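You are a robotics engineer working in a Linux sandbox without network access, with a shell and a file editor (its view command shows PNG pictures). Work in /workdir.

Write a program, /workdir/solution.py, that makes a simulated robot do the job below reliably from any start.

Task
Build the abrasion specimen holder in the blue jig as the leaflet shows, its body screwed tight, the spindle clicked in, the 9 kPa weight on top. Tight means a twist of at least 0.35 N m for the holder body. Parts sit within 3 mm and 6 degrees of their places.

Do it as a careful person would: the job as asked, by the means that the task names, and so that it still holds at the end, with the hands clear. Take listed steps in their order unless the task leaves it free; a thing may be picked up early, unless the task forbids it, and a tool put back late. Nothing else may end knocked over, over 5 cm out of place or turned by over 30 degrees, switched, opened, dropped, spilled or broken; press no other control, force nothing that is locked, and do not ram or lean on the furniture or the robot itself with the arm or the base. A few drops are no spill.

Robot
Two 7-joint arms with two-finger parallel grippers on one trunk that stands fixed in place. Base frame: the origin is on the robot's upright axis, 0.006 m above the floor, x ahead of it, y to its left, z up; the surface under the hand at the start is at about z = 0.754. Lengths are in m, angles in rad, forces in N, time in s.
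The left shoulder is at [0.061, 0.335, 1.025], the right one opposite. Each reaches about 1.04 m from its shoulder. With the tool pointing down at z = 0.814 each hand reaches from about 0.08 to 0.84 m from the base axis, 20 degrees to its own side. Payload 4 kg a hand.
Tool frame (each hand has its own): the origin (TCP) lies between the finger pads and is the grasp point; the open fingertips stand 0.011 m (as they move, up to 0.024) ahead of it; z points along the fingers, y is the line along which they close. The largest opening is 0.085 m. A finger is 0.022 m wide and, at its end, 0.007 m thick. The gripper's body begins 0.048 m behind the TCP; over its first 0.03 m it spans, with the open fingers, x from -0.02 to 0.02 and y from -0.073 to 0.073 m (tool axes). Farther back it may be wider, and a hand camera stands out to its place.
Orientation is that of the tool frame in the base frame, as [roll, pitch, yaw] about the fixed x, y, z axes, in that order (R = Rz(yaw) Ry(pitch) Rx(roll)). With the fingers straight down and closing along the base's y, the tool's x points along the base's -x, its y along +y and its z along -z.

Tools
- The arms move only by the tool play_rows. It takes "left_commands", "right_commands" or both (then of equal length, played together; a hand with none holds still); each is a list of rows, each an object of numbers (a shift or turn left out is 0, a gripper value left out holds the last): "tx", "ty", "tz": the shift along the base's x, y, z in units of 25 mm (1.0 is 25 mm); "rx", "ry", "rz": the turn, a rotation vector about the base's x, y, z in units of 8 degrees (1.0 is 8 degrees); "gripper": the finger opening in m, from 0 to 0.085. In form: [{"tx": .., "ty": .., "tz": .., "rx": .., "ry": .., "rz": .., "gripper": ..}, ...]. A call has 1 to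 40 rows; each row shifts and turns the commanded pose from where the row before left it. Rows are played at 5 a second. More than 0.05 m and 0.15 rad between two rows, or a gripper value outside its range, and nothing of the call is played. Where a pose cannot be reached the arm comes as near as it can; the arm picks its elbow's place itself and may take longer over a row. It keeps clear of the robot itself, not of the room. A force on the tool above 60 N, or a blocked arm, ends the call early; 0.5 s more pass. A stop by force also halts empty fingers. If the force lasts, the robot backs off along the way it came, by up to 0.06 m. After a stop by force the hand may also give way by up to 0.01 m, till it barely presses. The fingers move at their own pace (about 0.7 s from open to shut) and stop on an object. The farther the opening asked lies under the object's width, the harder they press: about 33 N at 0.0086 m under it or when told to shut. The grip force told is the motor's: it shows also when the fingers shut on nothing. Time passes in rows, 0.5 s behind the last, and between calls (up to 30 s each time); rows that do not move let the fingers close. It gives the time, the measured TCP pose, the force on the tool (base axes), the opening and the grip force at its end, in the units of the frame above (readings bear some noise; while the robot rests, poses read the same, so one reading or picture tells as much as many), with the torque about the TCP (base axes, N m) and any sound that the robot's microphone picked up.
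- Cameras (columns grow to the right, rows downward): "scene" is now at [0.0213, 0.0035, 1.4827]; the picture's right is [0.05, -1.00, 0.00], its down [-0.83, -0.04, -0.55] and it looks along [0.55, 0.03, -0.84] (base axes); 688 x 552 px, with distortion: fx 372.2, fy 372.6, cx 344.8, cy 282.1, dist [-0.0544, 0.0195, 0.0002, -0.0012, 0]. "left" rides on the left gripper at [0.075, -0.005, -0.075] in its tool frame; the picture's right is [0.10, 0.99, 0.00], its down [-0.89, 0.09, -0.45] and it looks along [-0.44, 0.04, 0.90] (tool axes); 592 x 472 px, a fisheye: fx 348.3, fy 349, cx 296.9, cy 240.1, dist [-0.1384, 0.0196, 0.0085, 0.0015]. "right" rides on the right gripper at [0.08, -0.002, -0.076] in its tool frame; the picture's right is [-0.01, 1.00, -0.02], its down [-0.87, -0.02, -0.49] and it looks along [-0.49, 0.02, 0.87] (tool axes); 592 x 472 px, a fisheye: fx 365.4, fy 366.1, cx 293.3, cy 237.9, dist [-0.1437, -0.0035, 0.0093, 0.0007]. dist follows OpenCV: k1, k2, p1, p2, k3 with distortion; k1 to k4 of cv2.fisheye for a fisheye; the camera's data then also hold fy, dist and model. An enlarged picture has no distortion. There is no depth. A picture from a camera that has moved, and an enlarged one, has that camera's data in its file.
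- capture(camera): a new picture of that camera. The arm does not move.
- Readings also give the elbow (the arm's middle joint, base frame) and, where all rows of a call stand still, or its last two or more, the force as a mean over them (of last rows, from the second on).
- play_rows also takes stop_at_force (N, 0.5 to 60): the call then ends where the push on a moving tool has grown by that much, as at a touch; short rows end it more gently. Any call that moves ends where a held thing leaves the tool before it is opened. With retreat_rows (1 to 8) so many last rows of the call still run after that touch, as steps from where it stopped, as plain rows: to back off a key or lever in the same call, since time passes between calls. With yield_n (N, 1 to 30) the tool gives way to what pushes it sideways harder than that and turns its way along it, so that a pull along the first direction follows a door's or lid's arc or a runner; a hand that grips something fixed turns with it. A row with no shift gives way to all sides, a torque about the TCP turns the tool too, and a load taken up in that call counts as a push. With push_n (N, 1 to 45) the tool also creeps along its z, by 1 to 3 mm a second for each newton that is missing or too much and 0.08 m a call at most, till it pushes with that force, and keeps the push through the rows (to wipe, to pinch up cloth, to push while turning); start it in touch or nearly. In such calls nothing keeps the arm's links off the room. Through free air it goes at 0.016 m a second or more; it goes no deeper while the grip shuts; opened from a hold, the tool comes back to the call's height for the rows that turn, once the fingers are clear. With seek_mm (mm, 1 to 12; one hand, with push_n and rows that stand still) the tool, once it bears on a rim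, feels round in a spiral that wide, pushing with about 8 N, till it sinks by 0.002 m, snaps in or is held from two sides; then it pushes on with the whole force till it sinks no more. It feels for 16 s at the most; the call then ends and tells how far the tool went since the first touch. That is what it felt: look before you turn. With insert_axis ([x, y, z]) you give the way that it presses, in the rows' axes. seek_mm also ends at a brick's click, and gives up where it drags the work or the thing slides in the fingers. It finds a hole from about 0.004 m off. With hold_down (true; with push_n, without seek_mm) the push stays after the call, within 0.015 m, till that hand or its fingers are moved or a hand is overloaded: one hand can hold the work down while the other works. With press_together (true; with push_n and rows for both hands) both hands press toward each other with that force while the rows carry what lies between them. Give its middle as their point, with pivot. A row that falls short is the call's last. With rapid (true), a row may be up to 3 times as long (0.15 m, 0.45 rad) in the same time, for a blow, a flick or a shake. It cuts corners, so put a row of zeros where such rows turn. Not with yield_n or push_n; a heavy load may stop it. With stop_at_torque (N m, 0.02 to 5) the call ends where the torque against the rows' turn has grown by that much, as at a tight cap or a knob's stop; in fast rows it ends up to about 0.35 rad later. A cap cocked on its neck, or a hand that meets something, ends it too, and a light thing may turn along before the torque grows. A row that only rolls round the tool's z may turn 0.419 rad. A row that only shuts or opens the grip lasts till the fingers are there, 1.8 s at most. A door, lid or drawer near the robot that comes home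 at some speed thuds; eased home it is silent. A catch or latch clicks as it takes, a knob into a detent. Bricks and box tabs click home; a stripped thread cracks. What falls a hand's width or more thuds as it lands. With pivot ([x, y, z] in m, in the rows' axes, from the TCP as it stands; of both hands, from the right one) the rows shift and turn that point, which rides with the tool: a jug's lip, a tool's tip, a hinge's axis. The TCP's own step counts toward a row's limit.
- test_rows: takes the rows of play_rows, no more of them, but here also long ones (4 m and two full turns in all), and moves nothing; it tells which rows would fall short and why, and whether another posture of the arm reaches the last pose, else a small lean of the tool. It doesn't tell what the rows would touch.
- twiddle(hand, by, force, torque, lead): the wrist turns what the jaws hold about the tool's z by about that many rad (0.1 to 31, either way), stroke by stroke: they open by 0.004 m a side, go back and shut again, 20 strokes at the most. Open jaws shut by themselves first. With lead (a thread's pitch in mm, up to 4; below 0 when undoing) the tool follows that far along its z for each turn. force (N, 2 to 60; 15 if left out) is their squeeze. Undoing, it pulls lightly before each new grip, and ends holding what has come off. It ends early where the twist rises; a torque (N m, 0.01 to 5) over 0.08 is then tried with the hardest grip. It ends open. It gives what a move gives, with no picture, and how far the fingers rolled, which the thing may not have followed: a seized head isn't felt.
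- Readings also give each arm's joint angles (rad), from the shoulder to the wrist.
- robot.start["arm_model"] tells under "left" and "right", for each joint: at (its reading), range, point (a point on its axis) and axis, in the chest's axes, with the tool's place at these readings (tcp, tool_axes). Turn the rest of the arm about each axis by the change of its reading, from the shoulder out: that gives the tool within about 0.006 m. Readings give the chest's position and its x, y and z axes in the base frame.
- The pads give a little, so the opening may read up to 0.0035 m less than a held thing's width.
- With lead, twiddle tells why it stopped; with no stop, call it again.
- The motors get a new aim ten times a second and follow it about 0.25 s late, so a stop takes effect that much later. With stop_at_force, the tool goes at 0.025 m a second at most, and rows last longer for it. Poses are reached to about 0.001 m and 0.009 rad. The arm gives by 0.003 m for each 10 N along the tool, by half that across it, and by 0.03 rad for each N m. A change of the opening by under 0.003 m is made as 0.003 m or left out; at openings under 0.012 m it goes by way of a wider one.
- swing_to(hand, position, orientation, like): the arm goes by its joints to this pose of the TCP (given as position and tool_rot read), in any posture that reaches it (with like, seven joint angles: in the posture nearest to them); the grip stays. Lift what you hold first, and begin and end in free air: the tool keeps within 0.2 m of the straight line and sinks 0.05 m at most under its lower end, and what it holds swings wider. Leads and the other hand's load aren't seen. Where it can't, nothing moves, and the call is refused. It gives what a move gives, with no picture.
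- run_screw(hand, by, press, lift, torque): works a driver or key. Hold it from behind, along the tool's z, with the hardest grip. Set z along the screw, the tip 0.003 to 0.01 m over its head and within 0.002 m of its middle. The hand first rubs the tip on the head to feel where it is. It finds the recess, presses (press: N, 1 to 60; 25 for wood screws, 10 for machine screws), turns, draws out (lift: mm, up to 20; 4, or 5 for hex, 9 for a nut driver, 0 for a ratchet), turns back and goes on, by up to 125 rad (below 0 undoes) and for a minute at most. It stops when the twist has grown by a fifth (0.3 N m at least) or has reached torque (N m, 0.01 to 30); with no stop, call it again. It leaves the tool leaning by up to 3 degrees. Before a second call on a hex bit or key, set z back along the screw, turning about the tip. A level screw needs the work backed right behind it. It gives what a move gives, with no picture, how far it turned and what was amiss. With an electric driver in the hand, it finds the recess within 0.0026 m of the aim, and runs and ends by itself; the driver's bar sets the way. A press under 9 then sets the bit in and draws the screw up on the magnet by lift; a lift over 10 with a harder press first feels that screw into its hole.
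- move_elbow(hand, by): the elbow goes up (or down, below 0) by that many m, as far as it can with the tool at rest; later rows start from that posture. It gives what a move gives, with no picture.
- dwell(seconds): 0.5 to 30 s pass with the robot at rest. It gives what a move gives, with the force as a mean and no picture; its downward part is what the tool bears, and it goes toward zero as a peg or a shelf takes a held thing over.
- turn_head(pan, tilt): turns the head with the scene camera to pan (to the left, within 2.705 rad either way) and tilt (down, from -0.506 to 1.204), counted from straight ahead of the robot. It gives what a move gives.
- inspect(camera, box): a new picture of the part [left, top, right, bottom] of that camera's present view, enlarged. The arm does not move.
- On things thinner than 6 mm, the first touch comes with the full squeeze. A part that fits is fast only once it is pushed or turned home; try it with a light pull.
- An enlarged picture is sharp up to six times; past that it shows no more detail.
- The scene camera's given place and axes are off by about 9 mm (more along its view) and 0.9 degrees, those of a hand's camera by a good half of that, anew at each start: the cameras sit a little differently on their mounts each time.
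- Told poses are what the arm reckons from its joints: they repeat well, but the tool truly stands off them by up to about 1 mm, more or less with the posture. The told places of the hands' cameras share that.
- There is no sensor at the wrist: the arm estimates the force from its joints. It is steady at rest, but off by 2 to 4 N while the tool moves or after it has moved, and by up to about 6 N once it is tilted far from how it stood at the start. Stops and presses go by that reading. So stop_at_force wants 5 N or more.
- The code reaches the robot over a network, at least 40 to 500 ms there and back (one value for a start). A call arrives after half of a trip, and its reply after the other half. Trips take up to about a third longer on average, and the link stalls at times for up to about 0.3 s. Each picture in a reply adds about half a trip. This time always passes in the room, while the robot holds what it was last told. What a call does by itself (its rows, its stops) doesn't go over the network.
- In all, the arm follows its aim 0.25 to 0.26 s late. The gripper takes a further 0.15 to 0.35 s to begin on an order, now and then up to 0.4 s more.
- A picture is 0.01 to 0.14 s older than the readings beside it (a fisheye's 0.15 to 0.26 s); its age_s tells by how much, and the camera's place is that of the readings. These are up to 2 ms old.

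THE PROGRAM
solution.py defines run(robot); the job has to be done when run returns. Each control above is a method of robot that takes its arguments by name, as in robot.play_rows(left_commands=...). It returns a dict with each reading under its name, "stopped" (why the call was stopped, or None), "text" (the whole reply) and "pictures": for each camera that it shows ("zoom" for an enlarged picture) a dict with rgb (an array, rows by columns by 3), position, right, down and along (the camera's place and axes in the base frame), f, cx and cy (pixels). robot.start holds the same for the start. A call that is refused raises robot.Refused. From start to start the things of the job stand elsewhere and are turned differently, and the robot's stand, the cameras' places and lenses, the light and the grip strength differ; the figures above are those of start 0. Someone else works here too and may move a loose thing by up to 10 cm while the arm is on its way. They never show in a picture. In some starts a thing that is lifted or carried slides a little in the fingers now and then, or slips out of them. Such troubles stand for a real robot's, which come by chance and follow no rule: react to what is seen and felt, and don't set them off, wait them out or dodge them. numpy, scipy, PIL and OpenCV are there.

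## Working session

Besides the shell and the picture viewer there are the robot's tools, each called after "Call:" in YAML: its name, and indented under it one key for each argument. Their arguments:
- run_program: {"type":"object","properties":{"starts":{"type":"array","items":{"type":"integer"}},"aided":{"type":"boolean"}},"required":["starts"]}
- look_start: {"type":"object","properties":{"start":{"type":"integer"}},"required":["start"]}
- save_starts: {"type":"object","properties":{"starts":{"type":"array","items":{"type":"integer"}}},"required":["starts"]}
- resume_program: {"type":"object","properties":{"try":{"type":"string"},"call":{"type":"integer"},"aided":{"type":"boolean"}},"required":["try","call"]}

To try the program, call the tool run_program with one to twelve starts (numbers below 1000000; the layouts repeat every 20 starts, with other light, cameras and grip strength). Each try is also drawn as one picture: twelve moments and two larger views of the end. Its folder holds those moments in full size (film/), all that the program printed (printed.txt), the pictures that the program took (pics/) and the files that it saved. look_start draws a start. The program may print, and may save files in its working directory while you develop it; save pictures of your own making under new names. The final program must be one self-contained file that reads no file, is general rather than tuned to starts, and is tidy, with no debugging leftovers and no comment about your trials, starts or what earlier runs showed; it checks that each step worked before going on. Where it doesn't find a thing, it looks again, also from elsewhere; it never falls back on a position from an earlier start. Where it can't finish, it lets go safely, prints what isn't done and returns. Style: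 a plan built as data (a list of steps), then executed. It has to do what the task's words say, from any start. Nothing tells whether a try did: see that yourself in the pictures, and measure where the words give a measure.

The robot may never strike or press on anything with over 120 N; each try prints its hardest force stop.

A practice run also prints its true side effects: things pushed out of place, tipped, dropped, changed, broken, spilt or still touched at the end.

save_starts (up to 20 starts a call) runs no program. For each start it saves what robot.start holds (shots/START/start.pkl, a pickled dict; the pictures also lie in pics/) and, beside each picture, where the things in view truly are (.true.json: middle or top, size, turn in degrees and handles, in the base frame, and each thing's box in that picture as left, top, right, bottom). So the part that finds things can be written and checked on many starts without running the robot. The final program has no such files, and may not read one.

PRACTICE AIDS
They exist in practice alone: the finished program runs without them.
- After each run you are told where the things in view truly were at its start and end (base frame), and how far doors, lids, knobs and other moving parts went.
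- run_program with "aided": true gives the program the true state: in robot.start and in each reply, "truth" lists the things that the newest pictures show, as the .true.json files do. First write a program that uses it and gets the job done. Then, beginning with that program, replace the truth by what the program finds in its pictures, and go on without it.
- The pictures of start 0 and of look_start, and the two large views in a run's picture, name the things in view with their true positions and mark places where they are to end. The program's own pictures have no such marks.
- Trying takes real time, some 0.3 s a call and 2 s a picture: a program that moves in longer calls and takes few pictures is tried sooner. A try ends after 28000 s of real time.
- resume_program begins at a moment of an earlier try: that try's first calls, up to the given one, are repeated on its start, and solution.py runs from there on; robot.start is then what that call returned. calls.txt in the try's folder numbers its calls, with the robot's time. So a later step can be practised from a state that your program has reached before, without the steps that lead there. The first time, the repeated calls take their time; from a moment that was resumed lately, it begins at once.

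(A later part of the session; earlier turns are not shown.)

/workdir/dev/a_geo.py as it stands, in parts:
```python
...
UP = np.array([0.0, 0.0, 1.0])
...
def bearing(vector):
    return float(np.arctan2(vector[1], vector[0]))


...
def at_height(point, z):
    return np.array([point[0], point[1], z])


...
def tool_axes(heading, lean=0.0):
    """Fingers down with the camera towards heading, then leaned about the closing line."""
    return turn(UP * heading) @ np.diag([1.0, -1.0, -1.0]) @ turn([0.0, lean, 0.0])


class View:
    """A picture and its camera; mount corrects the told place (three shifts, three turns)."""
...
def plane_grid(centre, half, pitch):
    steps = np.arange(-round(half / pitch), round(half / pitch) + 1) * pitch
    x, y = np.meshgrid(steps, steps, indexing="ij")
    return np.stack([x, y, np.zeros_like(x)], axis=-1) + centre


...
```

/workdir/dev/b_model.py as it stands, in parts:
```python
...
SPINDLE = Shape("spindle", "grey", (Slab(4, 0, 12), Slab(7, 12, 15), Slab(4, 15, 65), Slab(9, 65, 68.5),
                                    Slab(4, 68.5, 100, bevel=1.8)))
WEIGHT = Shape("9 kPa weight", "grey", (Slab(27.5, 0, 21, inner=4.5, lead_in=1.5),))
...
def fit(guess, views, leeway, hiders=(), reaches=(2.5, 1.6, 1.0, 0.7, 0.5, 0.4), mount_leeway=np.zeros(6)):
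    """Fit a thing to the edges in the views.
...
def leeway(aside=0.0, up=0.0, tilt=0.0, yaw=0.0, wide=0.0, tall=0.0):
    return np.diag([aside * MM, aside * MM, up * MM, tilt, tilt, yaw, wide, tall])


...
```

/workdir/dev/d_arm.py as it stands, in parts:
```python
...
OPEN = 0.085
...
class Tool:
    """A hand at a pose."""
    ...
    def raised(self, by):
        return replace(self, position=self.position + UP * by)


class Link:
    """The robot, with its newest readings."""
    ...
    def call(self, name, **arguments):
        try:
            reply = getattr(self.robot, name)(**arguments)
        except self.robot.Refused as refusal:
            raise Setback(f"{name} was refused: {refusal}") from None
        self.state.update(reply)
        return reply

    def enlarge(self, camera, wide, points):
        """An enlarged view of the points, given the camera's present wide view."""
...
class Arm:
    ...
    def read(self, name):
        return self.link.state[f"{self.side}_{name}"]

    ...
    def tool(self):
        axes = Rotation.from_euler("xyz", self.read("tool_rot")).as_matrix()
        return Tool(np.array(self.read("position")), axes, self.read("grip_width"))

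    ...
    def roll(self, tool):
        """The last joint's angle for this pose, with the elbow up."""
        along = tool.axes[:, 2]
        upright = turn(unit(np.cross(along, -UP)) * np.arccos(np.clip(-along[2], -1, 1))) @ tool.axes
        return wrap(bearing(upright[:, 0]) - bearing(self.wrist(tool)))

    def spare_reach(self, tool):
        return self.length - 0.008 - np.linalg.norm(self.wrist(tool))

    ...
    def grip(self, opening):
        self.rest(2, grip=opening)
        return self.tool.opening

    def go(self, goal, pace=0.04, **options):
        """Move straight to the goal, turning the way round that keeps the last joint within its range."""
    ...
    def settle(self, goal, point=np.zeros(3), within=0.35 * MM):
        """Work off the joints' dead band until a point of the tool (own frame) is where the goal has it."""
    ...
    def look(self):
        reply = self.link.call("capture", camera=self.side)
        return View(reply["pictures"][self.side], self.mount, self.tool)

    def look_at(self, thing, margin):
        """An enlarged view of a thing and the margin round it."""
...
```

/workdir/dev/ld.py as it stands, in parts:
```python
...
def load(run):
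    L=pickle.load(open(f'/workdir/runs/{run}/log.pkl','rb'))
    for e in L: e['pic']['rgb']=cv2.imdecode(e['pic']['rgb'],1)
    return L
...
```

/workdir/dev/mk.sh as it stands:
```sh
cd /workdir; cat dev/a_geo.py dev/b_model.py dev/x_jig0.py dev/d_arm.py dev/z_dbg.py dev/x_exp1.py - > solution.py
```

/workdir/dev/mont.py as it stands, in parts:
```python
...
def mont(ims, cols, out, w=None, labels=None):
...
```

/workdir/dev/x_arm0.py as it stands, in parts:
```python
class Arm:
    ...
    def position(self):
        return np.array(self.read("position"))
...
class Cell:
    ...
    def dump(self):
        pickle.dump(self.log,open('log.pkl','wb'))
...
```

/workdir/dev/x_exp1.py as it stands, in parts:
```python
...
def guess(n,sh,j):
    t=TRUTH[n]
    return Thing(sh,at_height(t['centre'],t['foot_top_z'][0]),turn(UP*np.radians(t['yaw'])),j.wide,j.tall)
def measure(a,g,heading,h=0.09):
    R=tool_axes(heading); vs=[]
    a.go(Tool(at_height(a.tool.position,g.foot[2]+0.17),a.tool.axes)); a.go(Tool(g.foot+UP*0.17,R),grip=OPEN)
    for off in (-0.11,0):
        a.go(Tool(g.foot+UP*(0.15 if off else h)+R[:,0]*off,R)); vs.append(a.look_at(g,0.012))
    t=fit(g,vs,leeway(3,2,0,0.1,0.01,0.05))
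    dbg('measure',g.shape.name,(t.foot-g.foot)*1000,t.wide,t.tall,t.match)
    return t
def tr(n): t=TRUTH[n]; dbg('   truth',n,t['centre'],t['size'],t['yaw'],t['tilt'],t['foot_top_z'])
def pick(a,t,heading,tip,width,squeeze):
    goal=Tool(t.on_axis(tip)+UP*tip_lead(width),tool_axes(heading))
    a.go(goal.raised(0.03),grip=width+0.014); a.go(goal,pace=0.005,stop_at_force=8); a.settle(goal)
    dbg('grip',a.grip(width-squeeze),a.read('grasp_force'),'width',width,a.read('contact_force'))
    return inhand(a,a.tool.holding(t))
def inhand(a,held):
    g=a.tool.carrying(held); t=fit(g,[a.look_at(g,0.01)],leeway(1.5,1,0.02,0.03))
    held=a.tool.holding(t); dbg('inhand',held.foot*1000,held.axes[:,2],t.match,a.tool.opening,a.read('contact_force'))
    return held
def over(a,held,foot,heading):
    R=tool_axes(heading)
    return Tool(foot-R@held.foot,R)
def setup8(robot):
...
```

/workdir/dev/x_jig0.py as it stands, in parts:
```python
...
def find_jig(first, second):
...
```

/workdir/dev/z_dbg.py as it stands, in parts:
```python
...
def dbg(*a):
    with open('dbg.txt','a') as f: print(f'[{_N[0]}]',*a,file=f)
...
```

```bash
cd /workdir && cat dev/x_jig0.py dev/x_exp1.py
```

```text
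def blue_outlines(view):
    r, g, b = np.moveaxis(cv2.GaussianBlur(view.rgb, (0, 0), 0.8).astype(np.float32) + 12, -1, 0)
    mask = ((b > 1.3 * r) & (b > 0.95 * g)).astype(np.uint8)
    outlines = cv2.findContours(mask, cv2.RETR_EXTERNAL, cv2.CHAIN_APPROX_NONE)[0]
    return [o[:, 0] for o in outlines if cv2.contourArea(o) > 150]

def plate_of(view, outline, z):
    flat = view.on_plane(outline, z)[:, :2].astype(np.float32)
    centre, sides, angle = cv2.minAreaRect(flat)
    fill = cv2.contourArea(flat) / max(sides[0] * sides[1], 1e-9)
    yaw = np.radians(angle) + (np.pi / 2 if sides[1] > sides[0] else 0)
    return at_height(centre, z), max(sides), min(sides), fill, wrap(yaw, np.pi)

def find_jig(first, second):
    found = []
    for a, b in itertools.product(blue_outlines(first), blue_outlines(second)):
        pairs = ((first, a), (second, b))
        point, miss = crossing([v.camera()[0] for v, _ in pairs], [unit(v.rays(o).mean(axis=0)) for v, o in pairs])
        if miss > 0.025 or not 0.45 < point[2] < 1.0:
            continue
        plates = [plate_of(v, o, point[2]) for v, o in pairs]
        cost = sum(abs(np.log(p[1] / 0.1)) + abs(np.log(p[2] / 0.09)) + 2 * (1 - p[3]) for p in plates)
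        found.append((cost + 10 * miss, point, plates))
    return sorted(found, key=lambda f: f[0])
def calibrate(a,g):
    az=bearing(g.foot-a.shoulder); sg=np.sign(a.shoulder[1]); vs=[]
    a.go(Tool(g.foot+UP*0.3-level(az)*0.1,tool_axes(az+sg*2.4)))
    for roll,h,side in [(2.4,0.2,0.08),(2.4,0.2,-0.08),(2.4,0.11,0),(0.9,0.14,0),(-0.9,0.14,0),(-2.4,0.2,0.06),(-2.4,0.11,0)]:
        R=tool_axes(az+sg*roll); p=g.foot+UP*h+R[:,1]*side+R[:,0]*abs(side)*0.7
        a.go(Tool(p,R)); vs.append(a.look_at(g,0.025))
    t=fit(g,vs,leeway(20,20,0,0.1,0.1,0.06),reaches=(20,14,10,7,5,3.5,2.5,1.6,1,0.7,0.5,0.5),mount_leeway=np.r_[[0.004]*3,[0.008]*3])
    dbg(a.side,t.foot,t.yaw,t.wide,t.tall,t.match,a.mount*1000)
    floor=t.on_axis(8)
    a.go(Tool(floor+UP*(tip_lead(0.02)+0.014),R),grip=0.02)
    for i in range(2):
        a.go(Tool(floor+UP*(tip_lead(0.02)-0.014),R),pace=0.001,stop_at_force=6)
        z=a.tool.position[2]-tip_lead(0.02); dbg('touch',z,floor[2],a.read('contact_force'))
        a.rest(3,push_n=6); z=a.tool.position[2]-tip_lead(0.02); dbg('push',z,a.read('contact_force'))
        a.go(a.tool.raised(0.004))
    dz=z-floor[2]
    a.mount[:3]+=vs[-1].camera()[1].T@UP*dz
    a.go(a.tool.raised(0.15),grip=OPEN)
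    return replace(t,foot=t.foot+UP*dz)
def guess(n,sh,j):
    t=TRUTH[n]
    return Thing(sh,at_height(t['centre'],t['foot_top_z'][0]),turn(UP*np.radians(t['yaw'])),j.wide,j.tall)
def measure(a,g,heading,h=0.09):
    R=tool_axes(heading); vs=[]
    a.go(Tool(at_height(a.tool.position,g.foot[2]+0.17),a.tool.axes)); a.go(Tool(g.foot+UP*0.17,R),grip=OPEN)
    for off in (-0.11,0):
        a.go(Tool(g.foot+UP*(0.15 if off else h)+R[:,0]*off,R)); vs.append(a.look_at(g,0.012))
    t=fit(g,vs,leeway(3,2,0,0.1,0.01,0.05))
    dbg('measure',g.shape.name,(t.foot-g.foot)*1000,t.wide,t.tall,t.match)
    return t
def tr(n): t=TRUTH[n]; dbg('   truth',n,t['centre'],t['size'],t['yaw'],t['tilt'],t['foot_top_z'])
def pick(a,t,heading,tip,width,squeeze):
    goal=Tool(t.on_axis(tip)+UP*tip_lead(width),tool_axes(heading))
    a.go(goal.raised(0.03),grip=width+0.014); a.go(goal,pace=0.005,stop_at_force=8); a.settle(goal)
    dbg('grip',a.grip(width-squeeze),a.read('grasp_force'),'width',width,a.read('contact_force'))
    return inhand(a,a.tool.holding(t))
def inhand(a,held):
    g=a.tool.carrying(held); t=fit(g,[a.look_at(g,0.01)],leeway(1.5,1,0.02,0.03))
    held=a.tool.holding(t); dbg('inhand',held.foot*1000,held.axes[:,2],t.match,a.tool.opening,a.read('contact_force'))
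    return held
def over(a,held,foot,heading):
    R=tool_axes(heading)
    return Tool(foot-R@held.foot,R)
def setup8(robot):
    link=Link(robot)
    link.state['pictures']={s:robot.capture(camera=s)['pictures'][s] for s in('left','right')}
    if 'arm_model' not in link.state: dbg('no model')
    A={s:Arm(link,s) for s in('left','right')}
    for t in robot.start.get('truth',[]): TRUTH[t['name']]=t
    a=A['right']; a.mount[:]=[-0.0037464,6.6e-05,-0.007235,-0.000329,0.005876,0.003425]
    j=Thing(JIG,np.array([0.47016,-0.12542,0.80145-0.00972]),turn(UP*1.41233),0.976,0.972)
    a.look()
    return link,A,a,j
def close_look(a,g):
    v=a.look_at(g,0.012); g=slide(g,v,0.008)
    t=fit(g,[v],leeway(3,0.7,0,0,0.002,0)); dbg('close',g.shape.name,t.foot,t.wide,t.match); return t
```

View /workdir/start0/pics/000_scene.png

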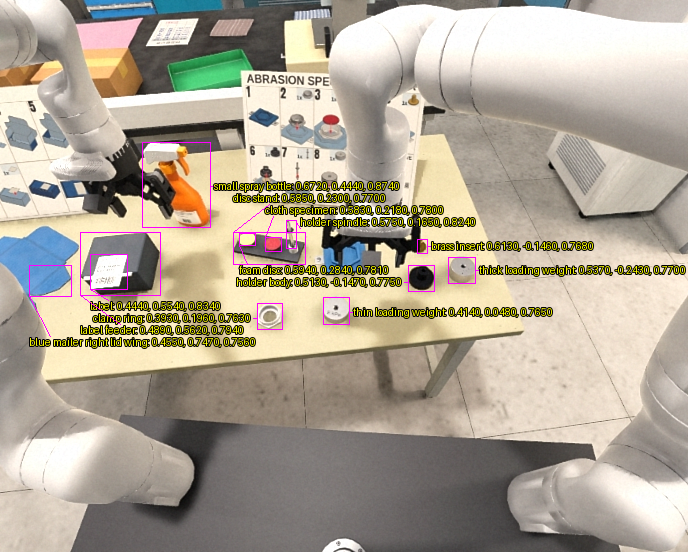

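```bash
cd /workdir && tail -40 solution.py; cat shots/0/pics/000_scene.true.json | head -c 2500; ls runs/010_start8; tail -30 runs/010_start8/dbg.txt; nproc; free -g
```

```text
    return held
def over(a,held,foot,heading):
    R=tool_axes(heading)
    return Tool(foot-R@held.foot,R)
def setup8(robot):
    link=Link(robot)
    link.state['pictures']={s:robot.capture(camera=s)['pictures'][s] for s in('left','right')}
    if 'arm_model' not in link.state: dbg('no model')
    A={s:Arm(link,s) for s in('left','right')}
    for t in robot.start.get('truth',[]): TRUTH[t['name']]=t
    a=A['right']; a.mount[:]=[-0.0037464,6.6e-05,-0.007235,-0.000329,0.005876,0.003425]
    j=Thing(JIG,np.array([0.47016,-0.12542,0.80145-0.00972]),turn(UP*1.41233),0.976,0.972)
    a.look()
    return link,A,a,j
def close_look(a,g):
    v=a.look_at(g,0.012); g=slide(g,v,0.008)
    t=fit(g,[v],leeway(3,0.7,0,0,0.002,0)); dbg('close',g.shape.name,t.foot,t.wide,t.match); return t
def run(robot):
    link,A,a,j=setup8(robot)
    ring=Thing(RING,j.on_axis(10)+[0,0.0006,0],j.axes,j.wide,j.tall)
    n='holder body'
    for i in range(10):
        r=link.call('twiddle',hand='right',by=3.0,force=25,torque=0.5,lead=1.5)
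        dbg(a.tool.position,bearing(a.tool.axes[:,0]),a.tool.opening,a.read('contact_force'),a.read('ft_torque'),r['stopped'])
        a.look_at(ring,0.03); tr(n); tr('clamp ring')
        if r['stopped']: break
    print(r['text'])
    a.grip(0.07); a.go(a.tool.raised(0.08))
    g=guess(n,BODY,j); body=fit(g,[a.look_at(g,0.012)],leeway(1,2,0.0,0)); dbg('body',body.foot-ring.foot,body.match)
    n='holder spindle'; g=guess(n,SPINDLE,j); h=-1.0
    t=measure(a,g,h,0.14)
    held=pick(a,t,h,70,0.008*t.wide,0.01)
    a.go(a.tool.raised(0.02),pace=0.004); dbg(a.read('contact_force')); a.go(a.tool.raised(0.07)); held=inhand(a,held); tr(n)
    goal=over(a,held,body.top,-1.5)
    a.go(goal.raised(0.04)); held=inhand(a,held); a.go(goal.raised(0.003),pace=0.02); a.settle(goal.raised(0.003),held.foot); a.look_at(body,0.01); tr(n)
    a.go(goal.raised(-0.015),pace=0.001,stop_at_force=6); dbg('spindle seat',(a.tool.position-goal.position)*1000,a.read('contact_force'))
    for f in (5,10,15,20,25,30,36,42):
        r=a.rest(4,push_n=f); dbg('push',f,(a.tool.position-goal.position)*1000,a.read('contact_force'),[k for k in r if 'sound' in k])
    held=inhand(a,held); tr(n)
    a.go(a.tool.raised(0.004),pace=0.0007,stop_at_force=5); dbg('pull',(a.tool.position-goal.position)*1000,a.read('contact_force')); inhand(a,held); tr(n)
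{"time_s": 0.0, "things": [{"name": "clamp ring", "centre": [0.393, 0.196, 0.763], "size": [0.053, 0.061, 0.018], "yaw": -145.0, "tilt": 0, "foot_top_z": [0.754, 0.772], "box": [257, 303, 282, 329]}, {"name": "cloth specimen", "centre": [0.583, 0.218, 0.78], "size": [0.04, 0.04, 0.002], "yaw": -99.0, "tilt": 0, "foot_top_z": [0.779, 0.781], "box": [265, 237, 281, 251]}, {"name": "foam disc", "centre": [0.594, 0.284, 0.781], "size": [0.04, 0.04, 0.003], "yaw": -99.0, "tilt": 0, "foot_top_z": [0.779, 0.782], "box": [239, 233, 255, 245]}, {"name": "brass insert", "centre": [0.613, -0.146, 0.768], "size": [0.04, 0.04, 0.027], "yaw": -34.0, "tilt": 0, "foot_top_z": [0.754, 0.781], "box": [417, 239, 427, 253]}, {"name": "thin loading weight", "centre": [0.414, 0.048, 0.765], "size": [0.059, 0.058, 0.022], "yaw": -100.0, "tilt": 0, "foot_top_z": [0.754, 0.776], "box": [323, 297, 349, 324]}, {"name": "holder body", "centre": [0.513, -0.147, 0.775], "size": [0.059, 0.058, 0.04], "yaw": -165.0, "tilt": 0, "foot_top_z": [0.754, 0.795], "box": [408, 265, 434, 291]}, {"name": "holder spindle", "centre": [0.575, 0.165, 0.824], "size": [0.019, 0.019, 0.104], "yaw": -99.0, "tilt": 0, "foot_top_z": [0.772, 0.876], "box": [286, 220, 296, 248]}, {"name": "label", "centre": [0.444, 0.554, 0.834], "size": [0.064, 0.085, 0.001], "yaw": -80.0, "tilt": 0, "foot_top_z": [0.834, 0.835], "box": [90, 254, 127, 289]}, {"name": "small spray bottle", "centre": [0.672, 0.444, 0.874], "size": [0.105, 0.055, 0.239], "yaw": 84.0, "tilt": 0, "foot_top_z": [0.754, 0.994], "box": [142, 142, 210, 227]}, {"name": "label feeder", "centre": [0.489, 0.562, 0.794], "size": [0.128, 0.126, 0.08], "yaw": -80.0, "tilt": 0, "foot_top_z": [0.754, 0.834], "box": [80, 232, 160, 295]}, {"name": "disc stand", "centre": [0.585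, 0.23, 0.77], "size": [0.169, 0.063, 0.031], "yaw": -99.0, "tilt": 0, "foot_top_z": [0.754, 0.785], "box": [233, 232, 305, 264]}, {"name": "thick loading weight", "centre": [0.537, -0.243, 0.77], "size": [0.057, 0.056, 0.031], "yaw": -66.0, "tilt": 0, "foot_top_z": [0.754, 0.786], "box": [448, 257, 475, 283]}, {"name": "blue mailer right lid wing", "centre": [0.455, 0.747, 0.756], "handles": [[0.456, 0.723, 0.756]], "moves": "turns", "axis": [-0.9, 0.43, 0.0], "pivot": [0.463, 0.769, 0.756], "now": 0.0, "shut_open": [90.0, 0.0], "box": [29, 265, 71, 296]}]}calls.txt
dbg.txt
film
film.png
log.pks
pics
printed.txt
solution.py
[16] t=404 twiddle {'hand': 'right', 'by': 3.0, 'force': 25, 'torque': 0.5, 'lead': 1.5} STOP ['fingers rolled: 0.646', 'strokes: 2', 'stopped: the twist at the wrist rose to the torque asked for']
[16] [ 0.4701 -0.1255  0.8391] -1.9880000000000002 0.0679 [-1.1, 1.6, -0.4] [-0.21, -0.16, 0.07] the twist at the wrist rose to the torque asked for
[17]    truth holder body [0.47, -0.126, 0.83] [0.055, 0.053, 0.038] 169.0 0 [0.812, 0.849]
[17]    truth clamp ring [0.47, -0.126, 0.81] [0.049, 0.056, 0.017] 22.0 0 [0.802, 0.819]
[20] body [-0.0003 -0.0024  0.0102] 0.8204864207503728
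[26] measure spindle [0.3584 0.1635 1.5375] 0.9743105584396979 0.9556417822045215 0.7208386250658331
[34] grip 0.0076 32.9 width 0.007794484467517584 [-0.7, -0.2, -0.8]
[35] inhand [ 0.1293  0.1549 91.1666] [ 0.0019  0.0021 -1.    ] 0.6688164589154965 0.0076 [-0.7, -0.2, -0.8]
[36] [-0.1, -0.3, -1.0]
[38] inhand [ 0.0107  0.4567 91.3131] [-0.      0.0068 -1.    ] 0.6356282350137151 0.0076 [0.4, 0.7, -1.1]
[38]    truth holder spindle [0.448, 0.038, 0.947] [0.018, 0.018, 0.097] -133.0 0 [0.899, 0.996]
[40] inhand [-0.074  -0.0212 91.2697] [ 0.0018  0.0084 -1.    ] 0.6368123199735938 0.0076 [-0.3, 1.1, -0.2]
[42]    truth holder spindle [0.47, -0.127, 0.9] [0.018, 0.018, 0.097] -162.0 0 [0.851, 0.949]
[43] t=437 play_rows {'stop_at_force': 6} STOP ['stopped in row 20 (right hand): force']
[43] spindle seat [  0.2076   0.8392 -10.5649] [0.0, 1.2, 0.1]
[44] push 5 [  0.6076   1.0392 -10.7649] [-0.7, 0.7, 5.2] []
[45] t=440 play_rows {'push_n': 10}  ['heard: snap']
[45] push 10 [  0.4076   1.0392 -11.9649] [-2.2, 1.3, 9.2] []
[46] push 15 [  0.5076   1.0392 -11.9649] [-3.5, 0.6, 15.0] []
[47] push 20 [  0.6076   1.0392 -11.9649] [-4.6, 0.2, 18.8] []
[48] push 25 [  0.7076   1.1392 -11.9649] [-6.0, -0.4, 24.6] []
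[49] push 30 [  0.8076   1.1392 -13.4649] [-8.1, -0.6, 28.3] []
[50] push 36 [  0.9076   1.1392 -13.4649] [-9.9, -1.3, 35.9] []
[51] push 42 [  1.1076   1.2392 -13.4649] [-11.2, -1.8, 41.5] []
[52] inhand [-0.4716  0.1549 90.8999] [-0.0035 -0.0033 -1.    ] 0.6135757088528785 0.0076 [-11.2, -1.8, 41.5]
[52]    truth holder spindle [0.471, -0.126, 0.885] [0.018, 0.018, 0.097] -162.0 0 [0.837, 0.934]
[53] t=450 play_rows {'stop_at_force': 5} STOP ['stopped in row 2 (right hand): force']
[53] pull [  0.6076   0.7392 -13.4649] [-0.8, 2.1, 0.2]
[54] inhand [-0.3508  0.297  90.8122] [-0.0063 -0.0109 -0.9999] 0.6904125338058793 0.0076 [-0.8, 2.1, 0.2]
[54]    truth holder spindle [0.471, -0.126, 0.885] [0.018, 0.018, 0.097] -162.0 0 [0.837, 0.934]
2
               total        used        free      shared  buff/cache   available
Mem:               3           0           3           0           0           3
Swap:              0           0           0
```

```bash
cd /workdir && sh dev/mk.sh <<'EOF'
def run(robot):
    link,A,a,j=setup8(robot)
    a.grip(0.03); a.go(a.tool.raised(0.07))
    n='holder spindle'; g=guess(n,SPINDLE,j)
    sp=fit(g,[a.look_at(g,0.012)],leeway(1,0.5,0.01,0)); dbg('spindle',sp.foot,sp.top,sp.match); tr(n)
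    n='thin loading weight'
    a.look(); link.call('capture',camera='scene')
    T=TRUTH[n]; g=guess(n,WEIGHT,j); h=-1.5
    a.go(Tool(at_height(g.foot,a.tool.position[2]),tool_axes(h)),grip=OPEN)
    t=measure(a,g,h,0.1)
    held=pick(a,t,h,5,0.055*t.wide,0.01)
    a.go(a.tool.raised(0.17)); held=inhand(a,held); tr(n)
    goal=over(a,held,sp.top,h)
    a.go(goal.raised(0.03)); held=inhand(a,held); a.go(goal.raised(0.003),pace=0.02); a.settle(goal.raised(0.003),held.foot); a.look_at(sp,0.03); tr(n)
    a.go(goal.raised(-0.036),pace=0.002,stop_at_force=6); dbg('weight seat',(a.tool.position-goal.position)*1000,a.read('contact_force'))
    held=inhand(a,held); tr(n); tr('holder spindle')
    a.grip(0.075); a.look_at(sp,0.03); a.go(a.tool.raised(0.08)); a.look_at(sp,0.03); tr(n); tr('holder spindle')
EOF
```

```text
(no output)
```

Call:
resume_program:
  try: "010_start8"
  call: 228
  aided: true

```text
start 8: the program ran to its end; ended at 485 s after 34 calls; force stops 0; side effects: none; picture: runs/011_start8/film.png
truly, at the start (base frame, m): clamp ring middle [0.503, -0.249, 0.801], turned 51.0 degrees; cloth specimen middle [0.481, 0.074, 0.816], turned -133.0 degrees; foam disc middle [0.524, 0.12, 0.817], turned -133.0 degrees; brass insert middle [0.275, -0.328, 0.805], turned -91.0 degrees; thin loading weight middle [0.385, -0.227, 0.802], turned 133.0 degrees; holder body middle [0.34, 0.044, 0.811], turned 18.0 degrees; holder spindle middle [0.448, 0.038, 0.857], turned -133.0 degrees; disc stand middle [0.489, 0.082, 0.807], turned -133.0 degrees; lab bottle middle [0.438, -0.436, 0.866], turned 33.0 degrees; thick loading weight middle [0.355, -0.356, 0.807], turned -132.0 degrees; label middle [0.52, 0.395, 0.87], turned -99.0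 degrees; label feeder middle [0.564, 0.388, 0.831], turned -99.0 degrees; leaflet middle [0.762, -0.114, 0.93], turned -109.0 degrees
truly, at the end (base frame, m): clamp ring middle [0.47, -0.126, 0.81], turned 21.0 degrees; thin loading weight middle [0.47, -0.127, 0.913], turned 133.0 degrees; holder body middle [0.47, -0.126, 0.83], turned 168.0 degrees; holder spindle middle [0.47, -0.126, 0.885], turned -162.0 degrees; disc stand middle [0.489, 0.082, 0.807], turned -133.0 degrees; leaflet middle [0.762, -0.114, 0.93], turned -109.0 degrees; label middle [0.52, 0.395, 0.87], turned -99.0 degrees; thick loading weight middle [0.355, -0.356, 0.807], turned -132.0 degrees; lab bottle middle [0.438, -0.436, 0.866], turned 33.0 degrees; label feeder middle [0.564, 0.388, 0.831], turned -99.0 degrees; blue mailer right front ear middle [0.449, 0.618, 0.794], turned to -0.0 degrees (shut 90.0, open 0.0); blue mailer right inner wall middle [0.558, 0.582, 0.794], turned to 0.0 degrees (shut 90.0, open 0.0); blue mailer right wall top middle [0.544, 0.613, 0.794], turned to 0.0 degrees (shut 90.0, open 0.0); blue mailer right outer wall middle [0.53, 0.644, 0.794], turned to -0.0 degrees (shut 90.0, open 0.0); blue mailer front wall middle [0.399, 0.725, 0.794], turned to 0.0 degrees (shut 90.0, open 0.0)
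truly, parts that move: blue mailer right front ear turns from 90 (shut) to 0 (open) degrees: -0 at the start, -0 to -0 on the way, -0 at the end; blue mailer right inner wall turns from 90 (shut) to 0 (open) degrees: 0 at the start, 0 to 0 on the way, 0 at the end; blue mailer right wall top turns from 90 (shut) to 0 (open) degrees: 0 at the start, 0 to 0 on the way, 0 at the end; blue mailer right outer wall turns from 90 (shut) to 0 (open) degrees: -0 at the start, -0 to -0 on the way, -0 at the end; blue mailer front wall turns from 90 (shut) to 0 (open) degrees: 0 at the start, 0 to 0 on the way, 0 at the end
```

```bash
cd /workdir && cat runs/011_start8/dbg.txt
```

```text
[4] spindle [ 0.4703 -0.1262  0.837 ] [ 0.4706 -0.127   0.9342] 0.7315037696098762
[4]    truth holder spindle [0.47, -0.126, 0.885] [0.018, 0.018, 0.097] -162.0 0 [0.837, 0.934]
[13] measure 9 kPa weight [-0.1124  0.2809 -0.0395] 0.9895971635214315 0.9370654585021325 0.8351072260085293
[19] grip 0.0548 30.8 width 0.05442784399367873 [0.1, 0.1, -0.8]
[20] inhand [ 0.2553 -0.2751 24.7024] [ 0.0018 -0.0043 -1.    ] 0.8371526053318235 0.0548 [0.1, 0.1, -0.8]
[22] inhand [ 0.1783 -0.1367 24.5097] [ 0.0042 -0.0026 -1.    ] 0.8447469074855809 0.0548 [0.5, -0.1, -5.3]
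[22]    truth thin loading weight [0.384, -0.227, 0.973] [0.055, 0.053, 0.02] 133.0 0 [0.962, 0.983]
[24] inhand [ 0.6532 -0.1068 24.3971] [-0.0093  0.0001 -1.    ] 0.8558094803894251 0.0548 [1.0, -0.2, -5.0]
[26]    truth thin loading weight [0.47, -0.127, 0.948] [0.055, 0.053, 0.02] 133.0 0 [0.938, 0.958]
[27] t=482 play_rows {'stop_at_force': 6} STOP ['stopped in row 21 (right hand): force']
[27] weight seat [ -0.1439   0.0345 -31.068 ] [0.4, 0.4, -2.3]
[28] inhand [ 0.3765 -0.22   24.4275] [-0.0126  0.0006 -0.9999] 0.8095192334329256 0.0548 [0.4, 0.4, -2.3]
[28]    truth thin loading weight [0.47, -0.127, 0.913] [0.055, 0.053, 0.02] 133.0 0 [0.903, 0.923]
[28]    truth holder spindle [0.47, -0.126, 0.885] [0.018, 0.018, 0.097] -162.0 0 [0.837, 0.934]
[32]    truth thin loading weight [0.47, -0.127, 0.913] [0.055, 0.053, 0.02] 133.0 0 [0.903, 0.923]
[32]    truth holder spindle [0.47, -0.126, 0.885] [0.018, 0.018, 0.097] -162.0 0 [0.837, 0.934]
```

View /workdir/runs/011_start8/film.png

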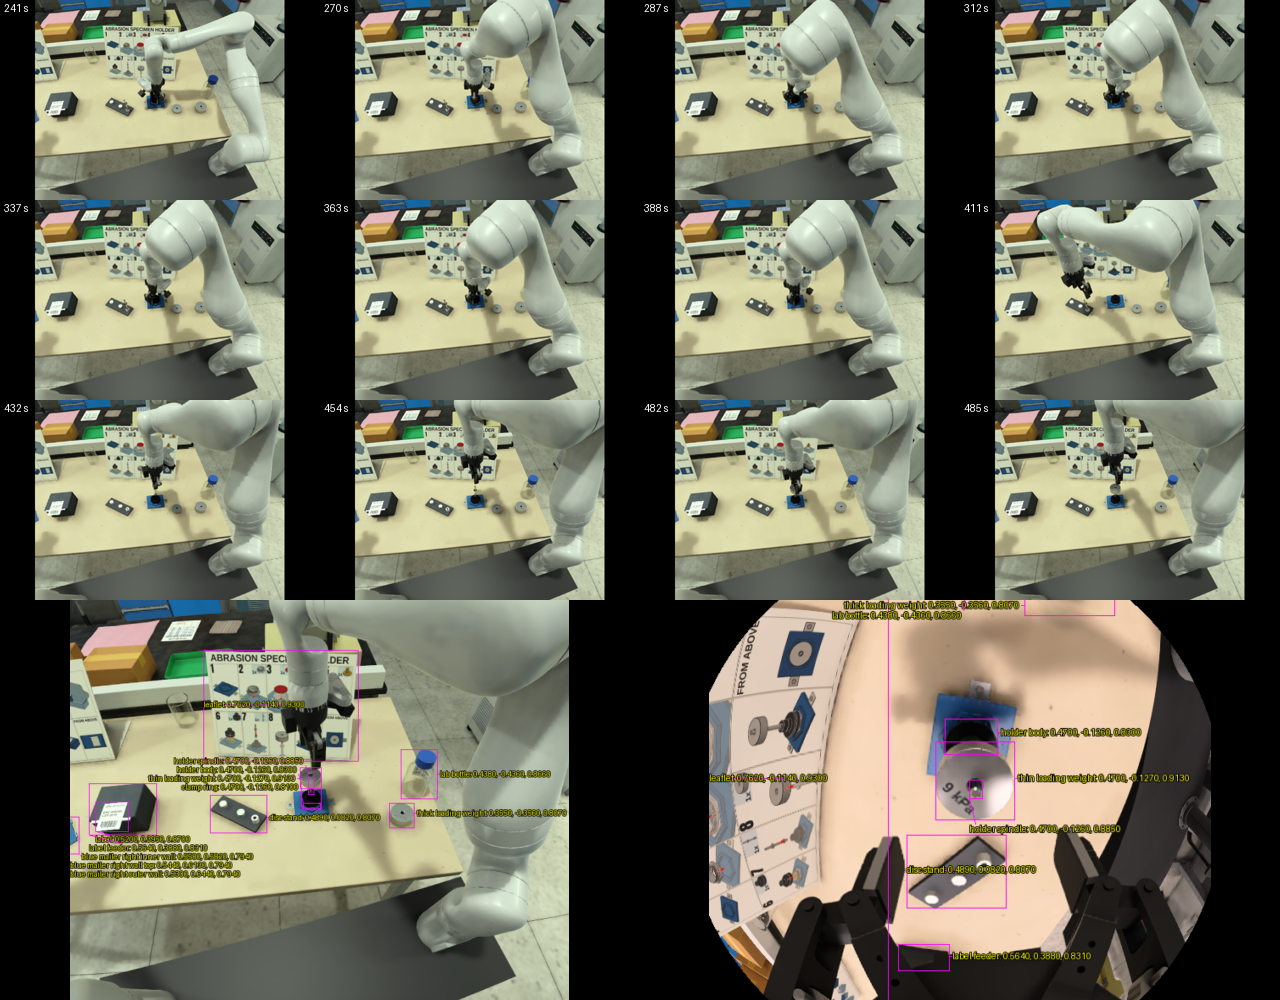

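```bash
cd /workdir
grep twiddle runs/010_start8/dbg.txt | cut -c1-200; grep "truth holder body" runs/010_start8/dbg.txt; cat dev/mont.py
cat > tmp/t1.py <<'EOF'
exec(open('/workdir/dev/ld.py').read())
L=load('005_start1')
for e in L[:14]: print({k:(v if k in('tag','cam','kind') else '..') for k,v in e.items()}, e['pic']['rgb'].shape, e['pic']['f'], e['pic']['position'])
mont([e['pic']['rgb'][...,::-1] for e in L if e['tag'] in('survey','table')],3,'/workdir/tmp/a.png',560)
EOF
python tmp/t1.py
```

```text
[2] t=250 twiddle {'hand': 'right', 'by': 3.0, 'force': 25, 'torque': 0.5, 'lead': 1.5}  ['fingers rolled: 3.002', 'strokes: 2']
[4] t=270 twiddle {'hand': 'right', 'by': 3.0, 'force': 25, 'torque': 0.5, 'lead': 1.5}  ['fingers rolled: 3.002', 'strokes: 3']
[6] t=287 twiddle {'hand': 'right', 'by': 3.0, 'force': 25, 'torque': 0.5, 'lead': 1.5}  ['fingers rolled: 3.002', 'strokes: 2']
[8] t=312 twiddle {'hand': 'right', 'by': 3.0, 'force': 25, 'torque': 0.5, 'lead': 1.5}  ['fingers rolled: 3.002', 'strokes: 3']
[10] t=337 twiddle {'hand': 'right', 'by': 3.0, 'force': 25, 'torque': 0.5, 'lead': 1.5}  ['fingers rolled: 3.002', 'strokes: 3']
[12] t=363 twiddle {'hand': 'right', 'by': 3.0, 'force': 25, 'torque': 0.5, 'lead': 1.5}  ['fingers rolled: 3.002', 'strokes: 3']
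[14] t=388 twiddle {'hand': 'right', 'by': 3.0, 'force': 25, 'torque': 0.5, 'lead': 1.5}  ['fingers rolled: 3.002', 'strokes: 3']
[16] t=404 twiddle {'hand': 'right', 'by': 3.0, 'force': 25, 'torque': 0.5, 'lead': 1.5} STOP ['fingers rolled: 0.646', 'strokes: 2', 'stopped: the twist at the wrist rose to the torque asked for']
[3]    truth holder body [0.47, -0.125, 0.835] [0.055, 0.053, 0.038] 161.0 0 [0.816, 0.853]
[5]    truth holder body [0.47, -0.125, 0.834] [0.055, 0.053, 0.038] -11.0 0 [0.815, 0.853]
[7]    truth holder body [0.47, -0.125, 0.833] [0.055, 0.053, 0.038] 177.0 0 [0.815, 0.852]
[9]    truth holder body [0.47, -0.125, 0.833] [0.055, 0.053, 0.038] 5.0 0 [0.814, 0.851]
[11]    truth holder body [0.47, -0.125, 0.832] [0.055, 0.053, 0.038] -167.0 0 [0.813, 0.851]
[13]    truth holder body [0.47, -0.125, 0.831] [0.055, 0.053, 0.038] 22.0 0 [0.812, 0.85]
[15]    truth holder body [0.47, -0.125, 0.831] [0.055, 0.053, 0.038] -149.0 0 [0.812, 0.849]
[17]    truth holder body [0.47, -0.126, 0.83] [0.055, 0.053, 0.038] 169.0 0 [0.812, 0.849]
import sys, cv2, numpy as np
def mont(ims, cols, out, w=None, labels=None):
    ims=[cv2.imread(i) if isinstance(i,str) else i for i in ims]
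    if w: ims=[cv2.resize(i,(w,int(i.shape[0]*w/i.shape[1])),interpolation=cv2.INTER_AREA if w<i.shape[1] else cv2.INTER_CUBIC) for i in ims]
    H=max(i.shape[0] for i in ims); W=max(i.shape[1] for i in ims)
    rows=(len(ims)+cols-1)//cols
    M=np.zeros((rows*H,cols*W,3),np.uint8)
    for k,i in enumerate(ims):
        i=np.ascontiguousarray(i)
        if labels: cv2.putText(i,str(labels[k]),(4,14),0,0.45,(0,0,255),1,cv2.LINE_AA)
        M[k//cols*H:k//cols*H+i.shape[0],k%cols*W:k%cols*W+i.shape[1]]=i
    cv2.imwrite(out,M)
if __name__=='__main__':
    mont(sys.argv[4:],int(sys.argv[2]),sys.argv[1],int(sys.argv[3]) or None)
{'tag': 'survey', 'cam': 'scene', 'pic': '..', 'state': '..'} (552, 688, 3) 333.8 [ 0.0204 -0.0038  1.4818]
{'tag': 'survey', 'cam': 'left', 'pic': '..', 'state': '..'} (472, 592, 3) 322.5 [0.3335 0.5291 1.1422]
{'tag': 'survey', 'cam': 'right', 'pic': '..', 'state': '..'} (472, 592, 3) 340.0 [ 0.33   -0.5288  1.1398]
{'tag': 'table', 'cam': 'scene', 'pic': '..', 'state': '..'} (548, 688, 3) 929.1 [ 0.0204 -0.0038  1.4818]
{'tag': 'table', 'cam': 'scene', 'pic': '..', 'state': '..'} (548, 688, 3) 913.2 [ 0.0204 -0.0038  1.4818]
{'tag': 'jig', 'cam': 'left', 'pic': '..', 'state': '..'} (592, 592, 3) 919.5 [0.4681 0.0111 0.9695]
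{'tag': 'jig', 'cam': 'left', 'pic': '..', 'state': '..'} (592, 592, 3) 612.0 [ 0.4896 -0.011   0.8894]
{'tag': 'jig', 'cam': 'left', 'pic': '..', 'state': '..'} (592, 592, 3) 638.6 [ 0.5704 -0.0596  0.8998]
{'tag': 'jig', 'cam': 'left', 'pic': '..', 'state': '..'} (592, 592, 3) 637.9 [ 0.4609 -0.1711  0.8988]
{'tag': 'jig', 'cam': 'left', 'pic': '..', 'state': '..'} (592, 592, 3) 608.4 [ 0.411  -0.0919  0.8891]
{'tag': 'jig', 'cam': 'left', 'pic': '..', 'state': '..'} (592, 592, 3) 890.5 [ 0.3899 -0.0713  0.9693]
{'tag': 'cloth specimen', 'cam': 'left', 'pic': '..', 'state': '..'} (592, 592, 3) 1223.5 [0.4127 0.0892 0.8885]
{'tag': 'cloth specimen', 'cam': 'left', 'pic': '..', 'state': '..'} (592, 592, 3) 1216.7 [0.4663 0.2021 0.8889]
{'tag': 'foam disc', 'cam': 'left', 'pic': '..', 'state': '..'} (592, 592, 3) 1226.9 [0.4527 0.2611 0.8885]
```

View /workdir/tmp/a.png

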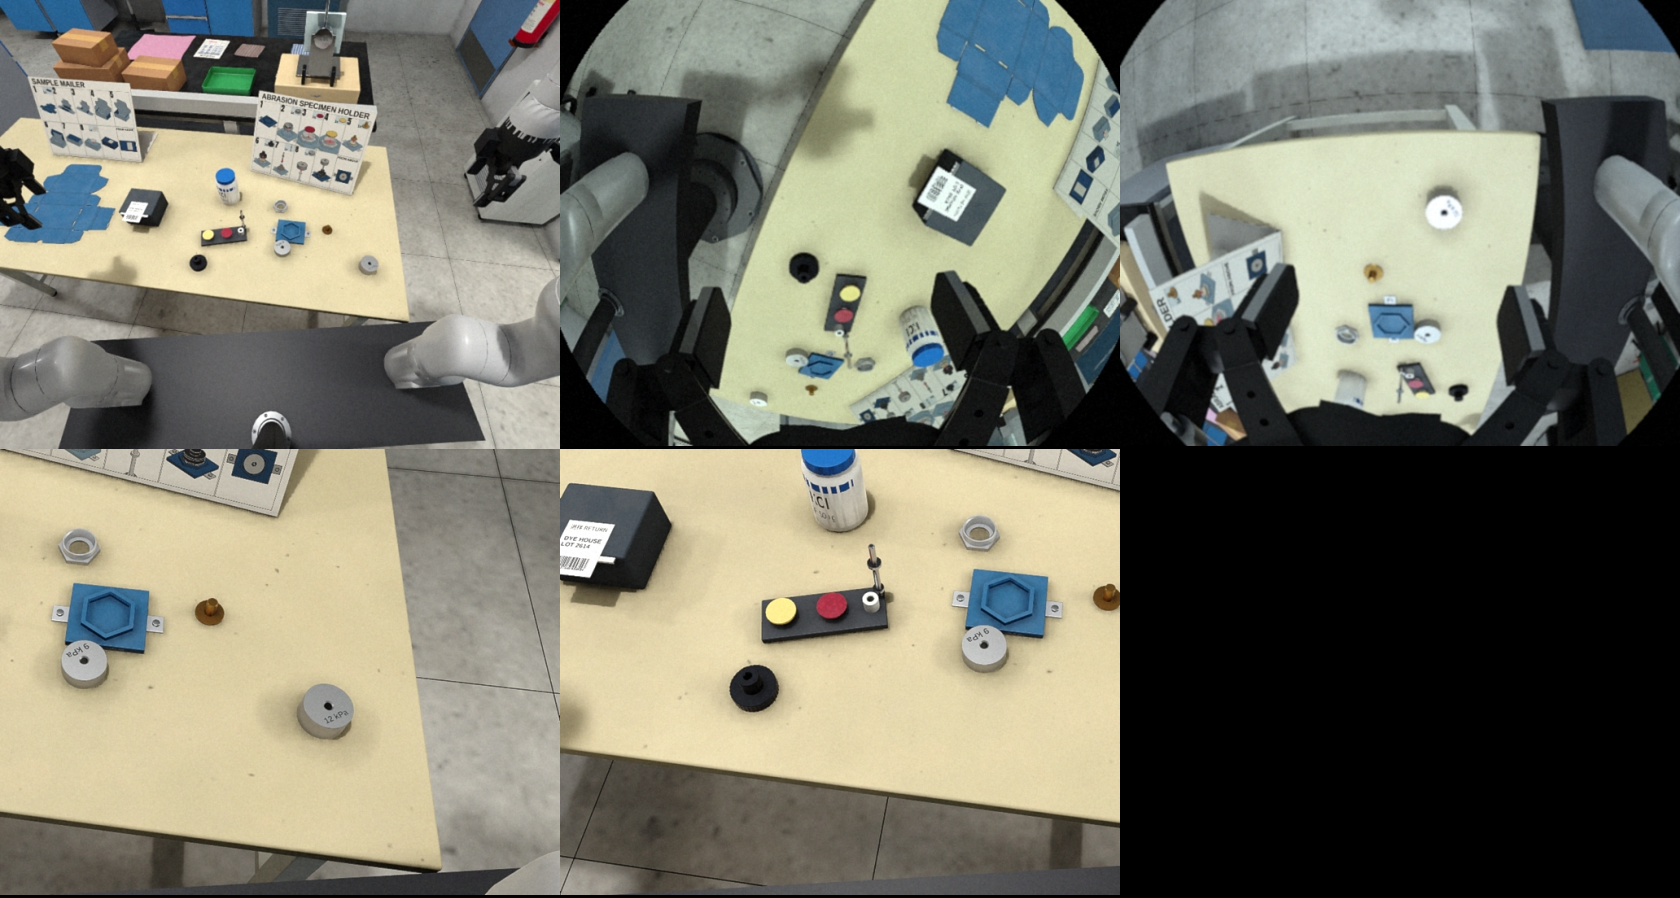

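```bash
cd /workdir && sh dev/mk.sh <<'EOF'
def run(robot):
    link=Link(robot); A={s:Arm(link,s) for s in('left','right')}
    for t in robot.start.get('truth',[]): TRUTH[t['name']]=t
    z=max(a.tool.position[2] for a in A.values())+0.08
    for a in A.values():
        p=np.array([0.36,0.45*np.sign(a.shoulder[1]),z])
        a.go(Tool(at_height(a.tool.position,z),a.tool.axes))
        a.go(Tool(p,tool_axes(bearing(p-[0.55,0,0]),-0.5)))
        dbg(a.side,a.tool.position,a.read('joint angles'),a.roll(a.tool),a.spare_reach(a.tool),link.state['arm_model'][a.side]['range'])
    link.call('turn_head',pan=0.0,tilt=1.0)
    wide={c:View(link.call('capture',camera=c)['pictures'][c]) for c in('scene','left','right')}
    F=sorted([f for u,v in itertools.combinations(wide.values(),2) for f in find_jig(u,v)],key=lambda f:f[0])
    dbg([(round(f[0],2),f[1]) for f in F[:4]])
    p=F[0][1]
    for c in wide:
        try: link.enlarge(c,wide[c],plane_grid(p,0.09,0.09).reshape(-1,3))
        except Setback as e: dbg(c,e)
    for x in(0.32,0.72):
        for y in(-0.4,0,0.4):
            g=plane_grid(np.array([x,y,p[2]]),0.24,0.24).reshape(-1,3)
            link.enlarge('scene',wide['scene'],np.r_[g,g[[4,5,7]]+UP*0.1])
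    for n in ['clamp ring','cloth specimen','foam disc','brass insert','holder body','holder spindle','thin loading weight','thick loading weight']:
        if n in TRUTH:
            link.enlarge('scene',wide['scene'],plane_grid(np.array(TRUTH[n]['centre']),0.08,0.08).reshape(-1,3))
    with open('truth.pkl','wb') as f: _pk.dump(TRUTH,f)
EOF
```

```text
(no output)
```

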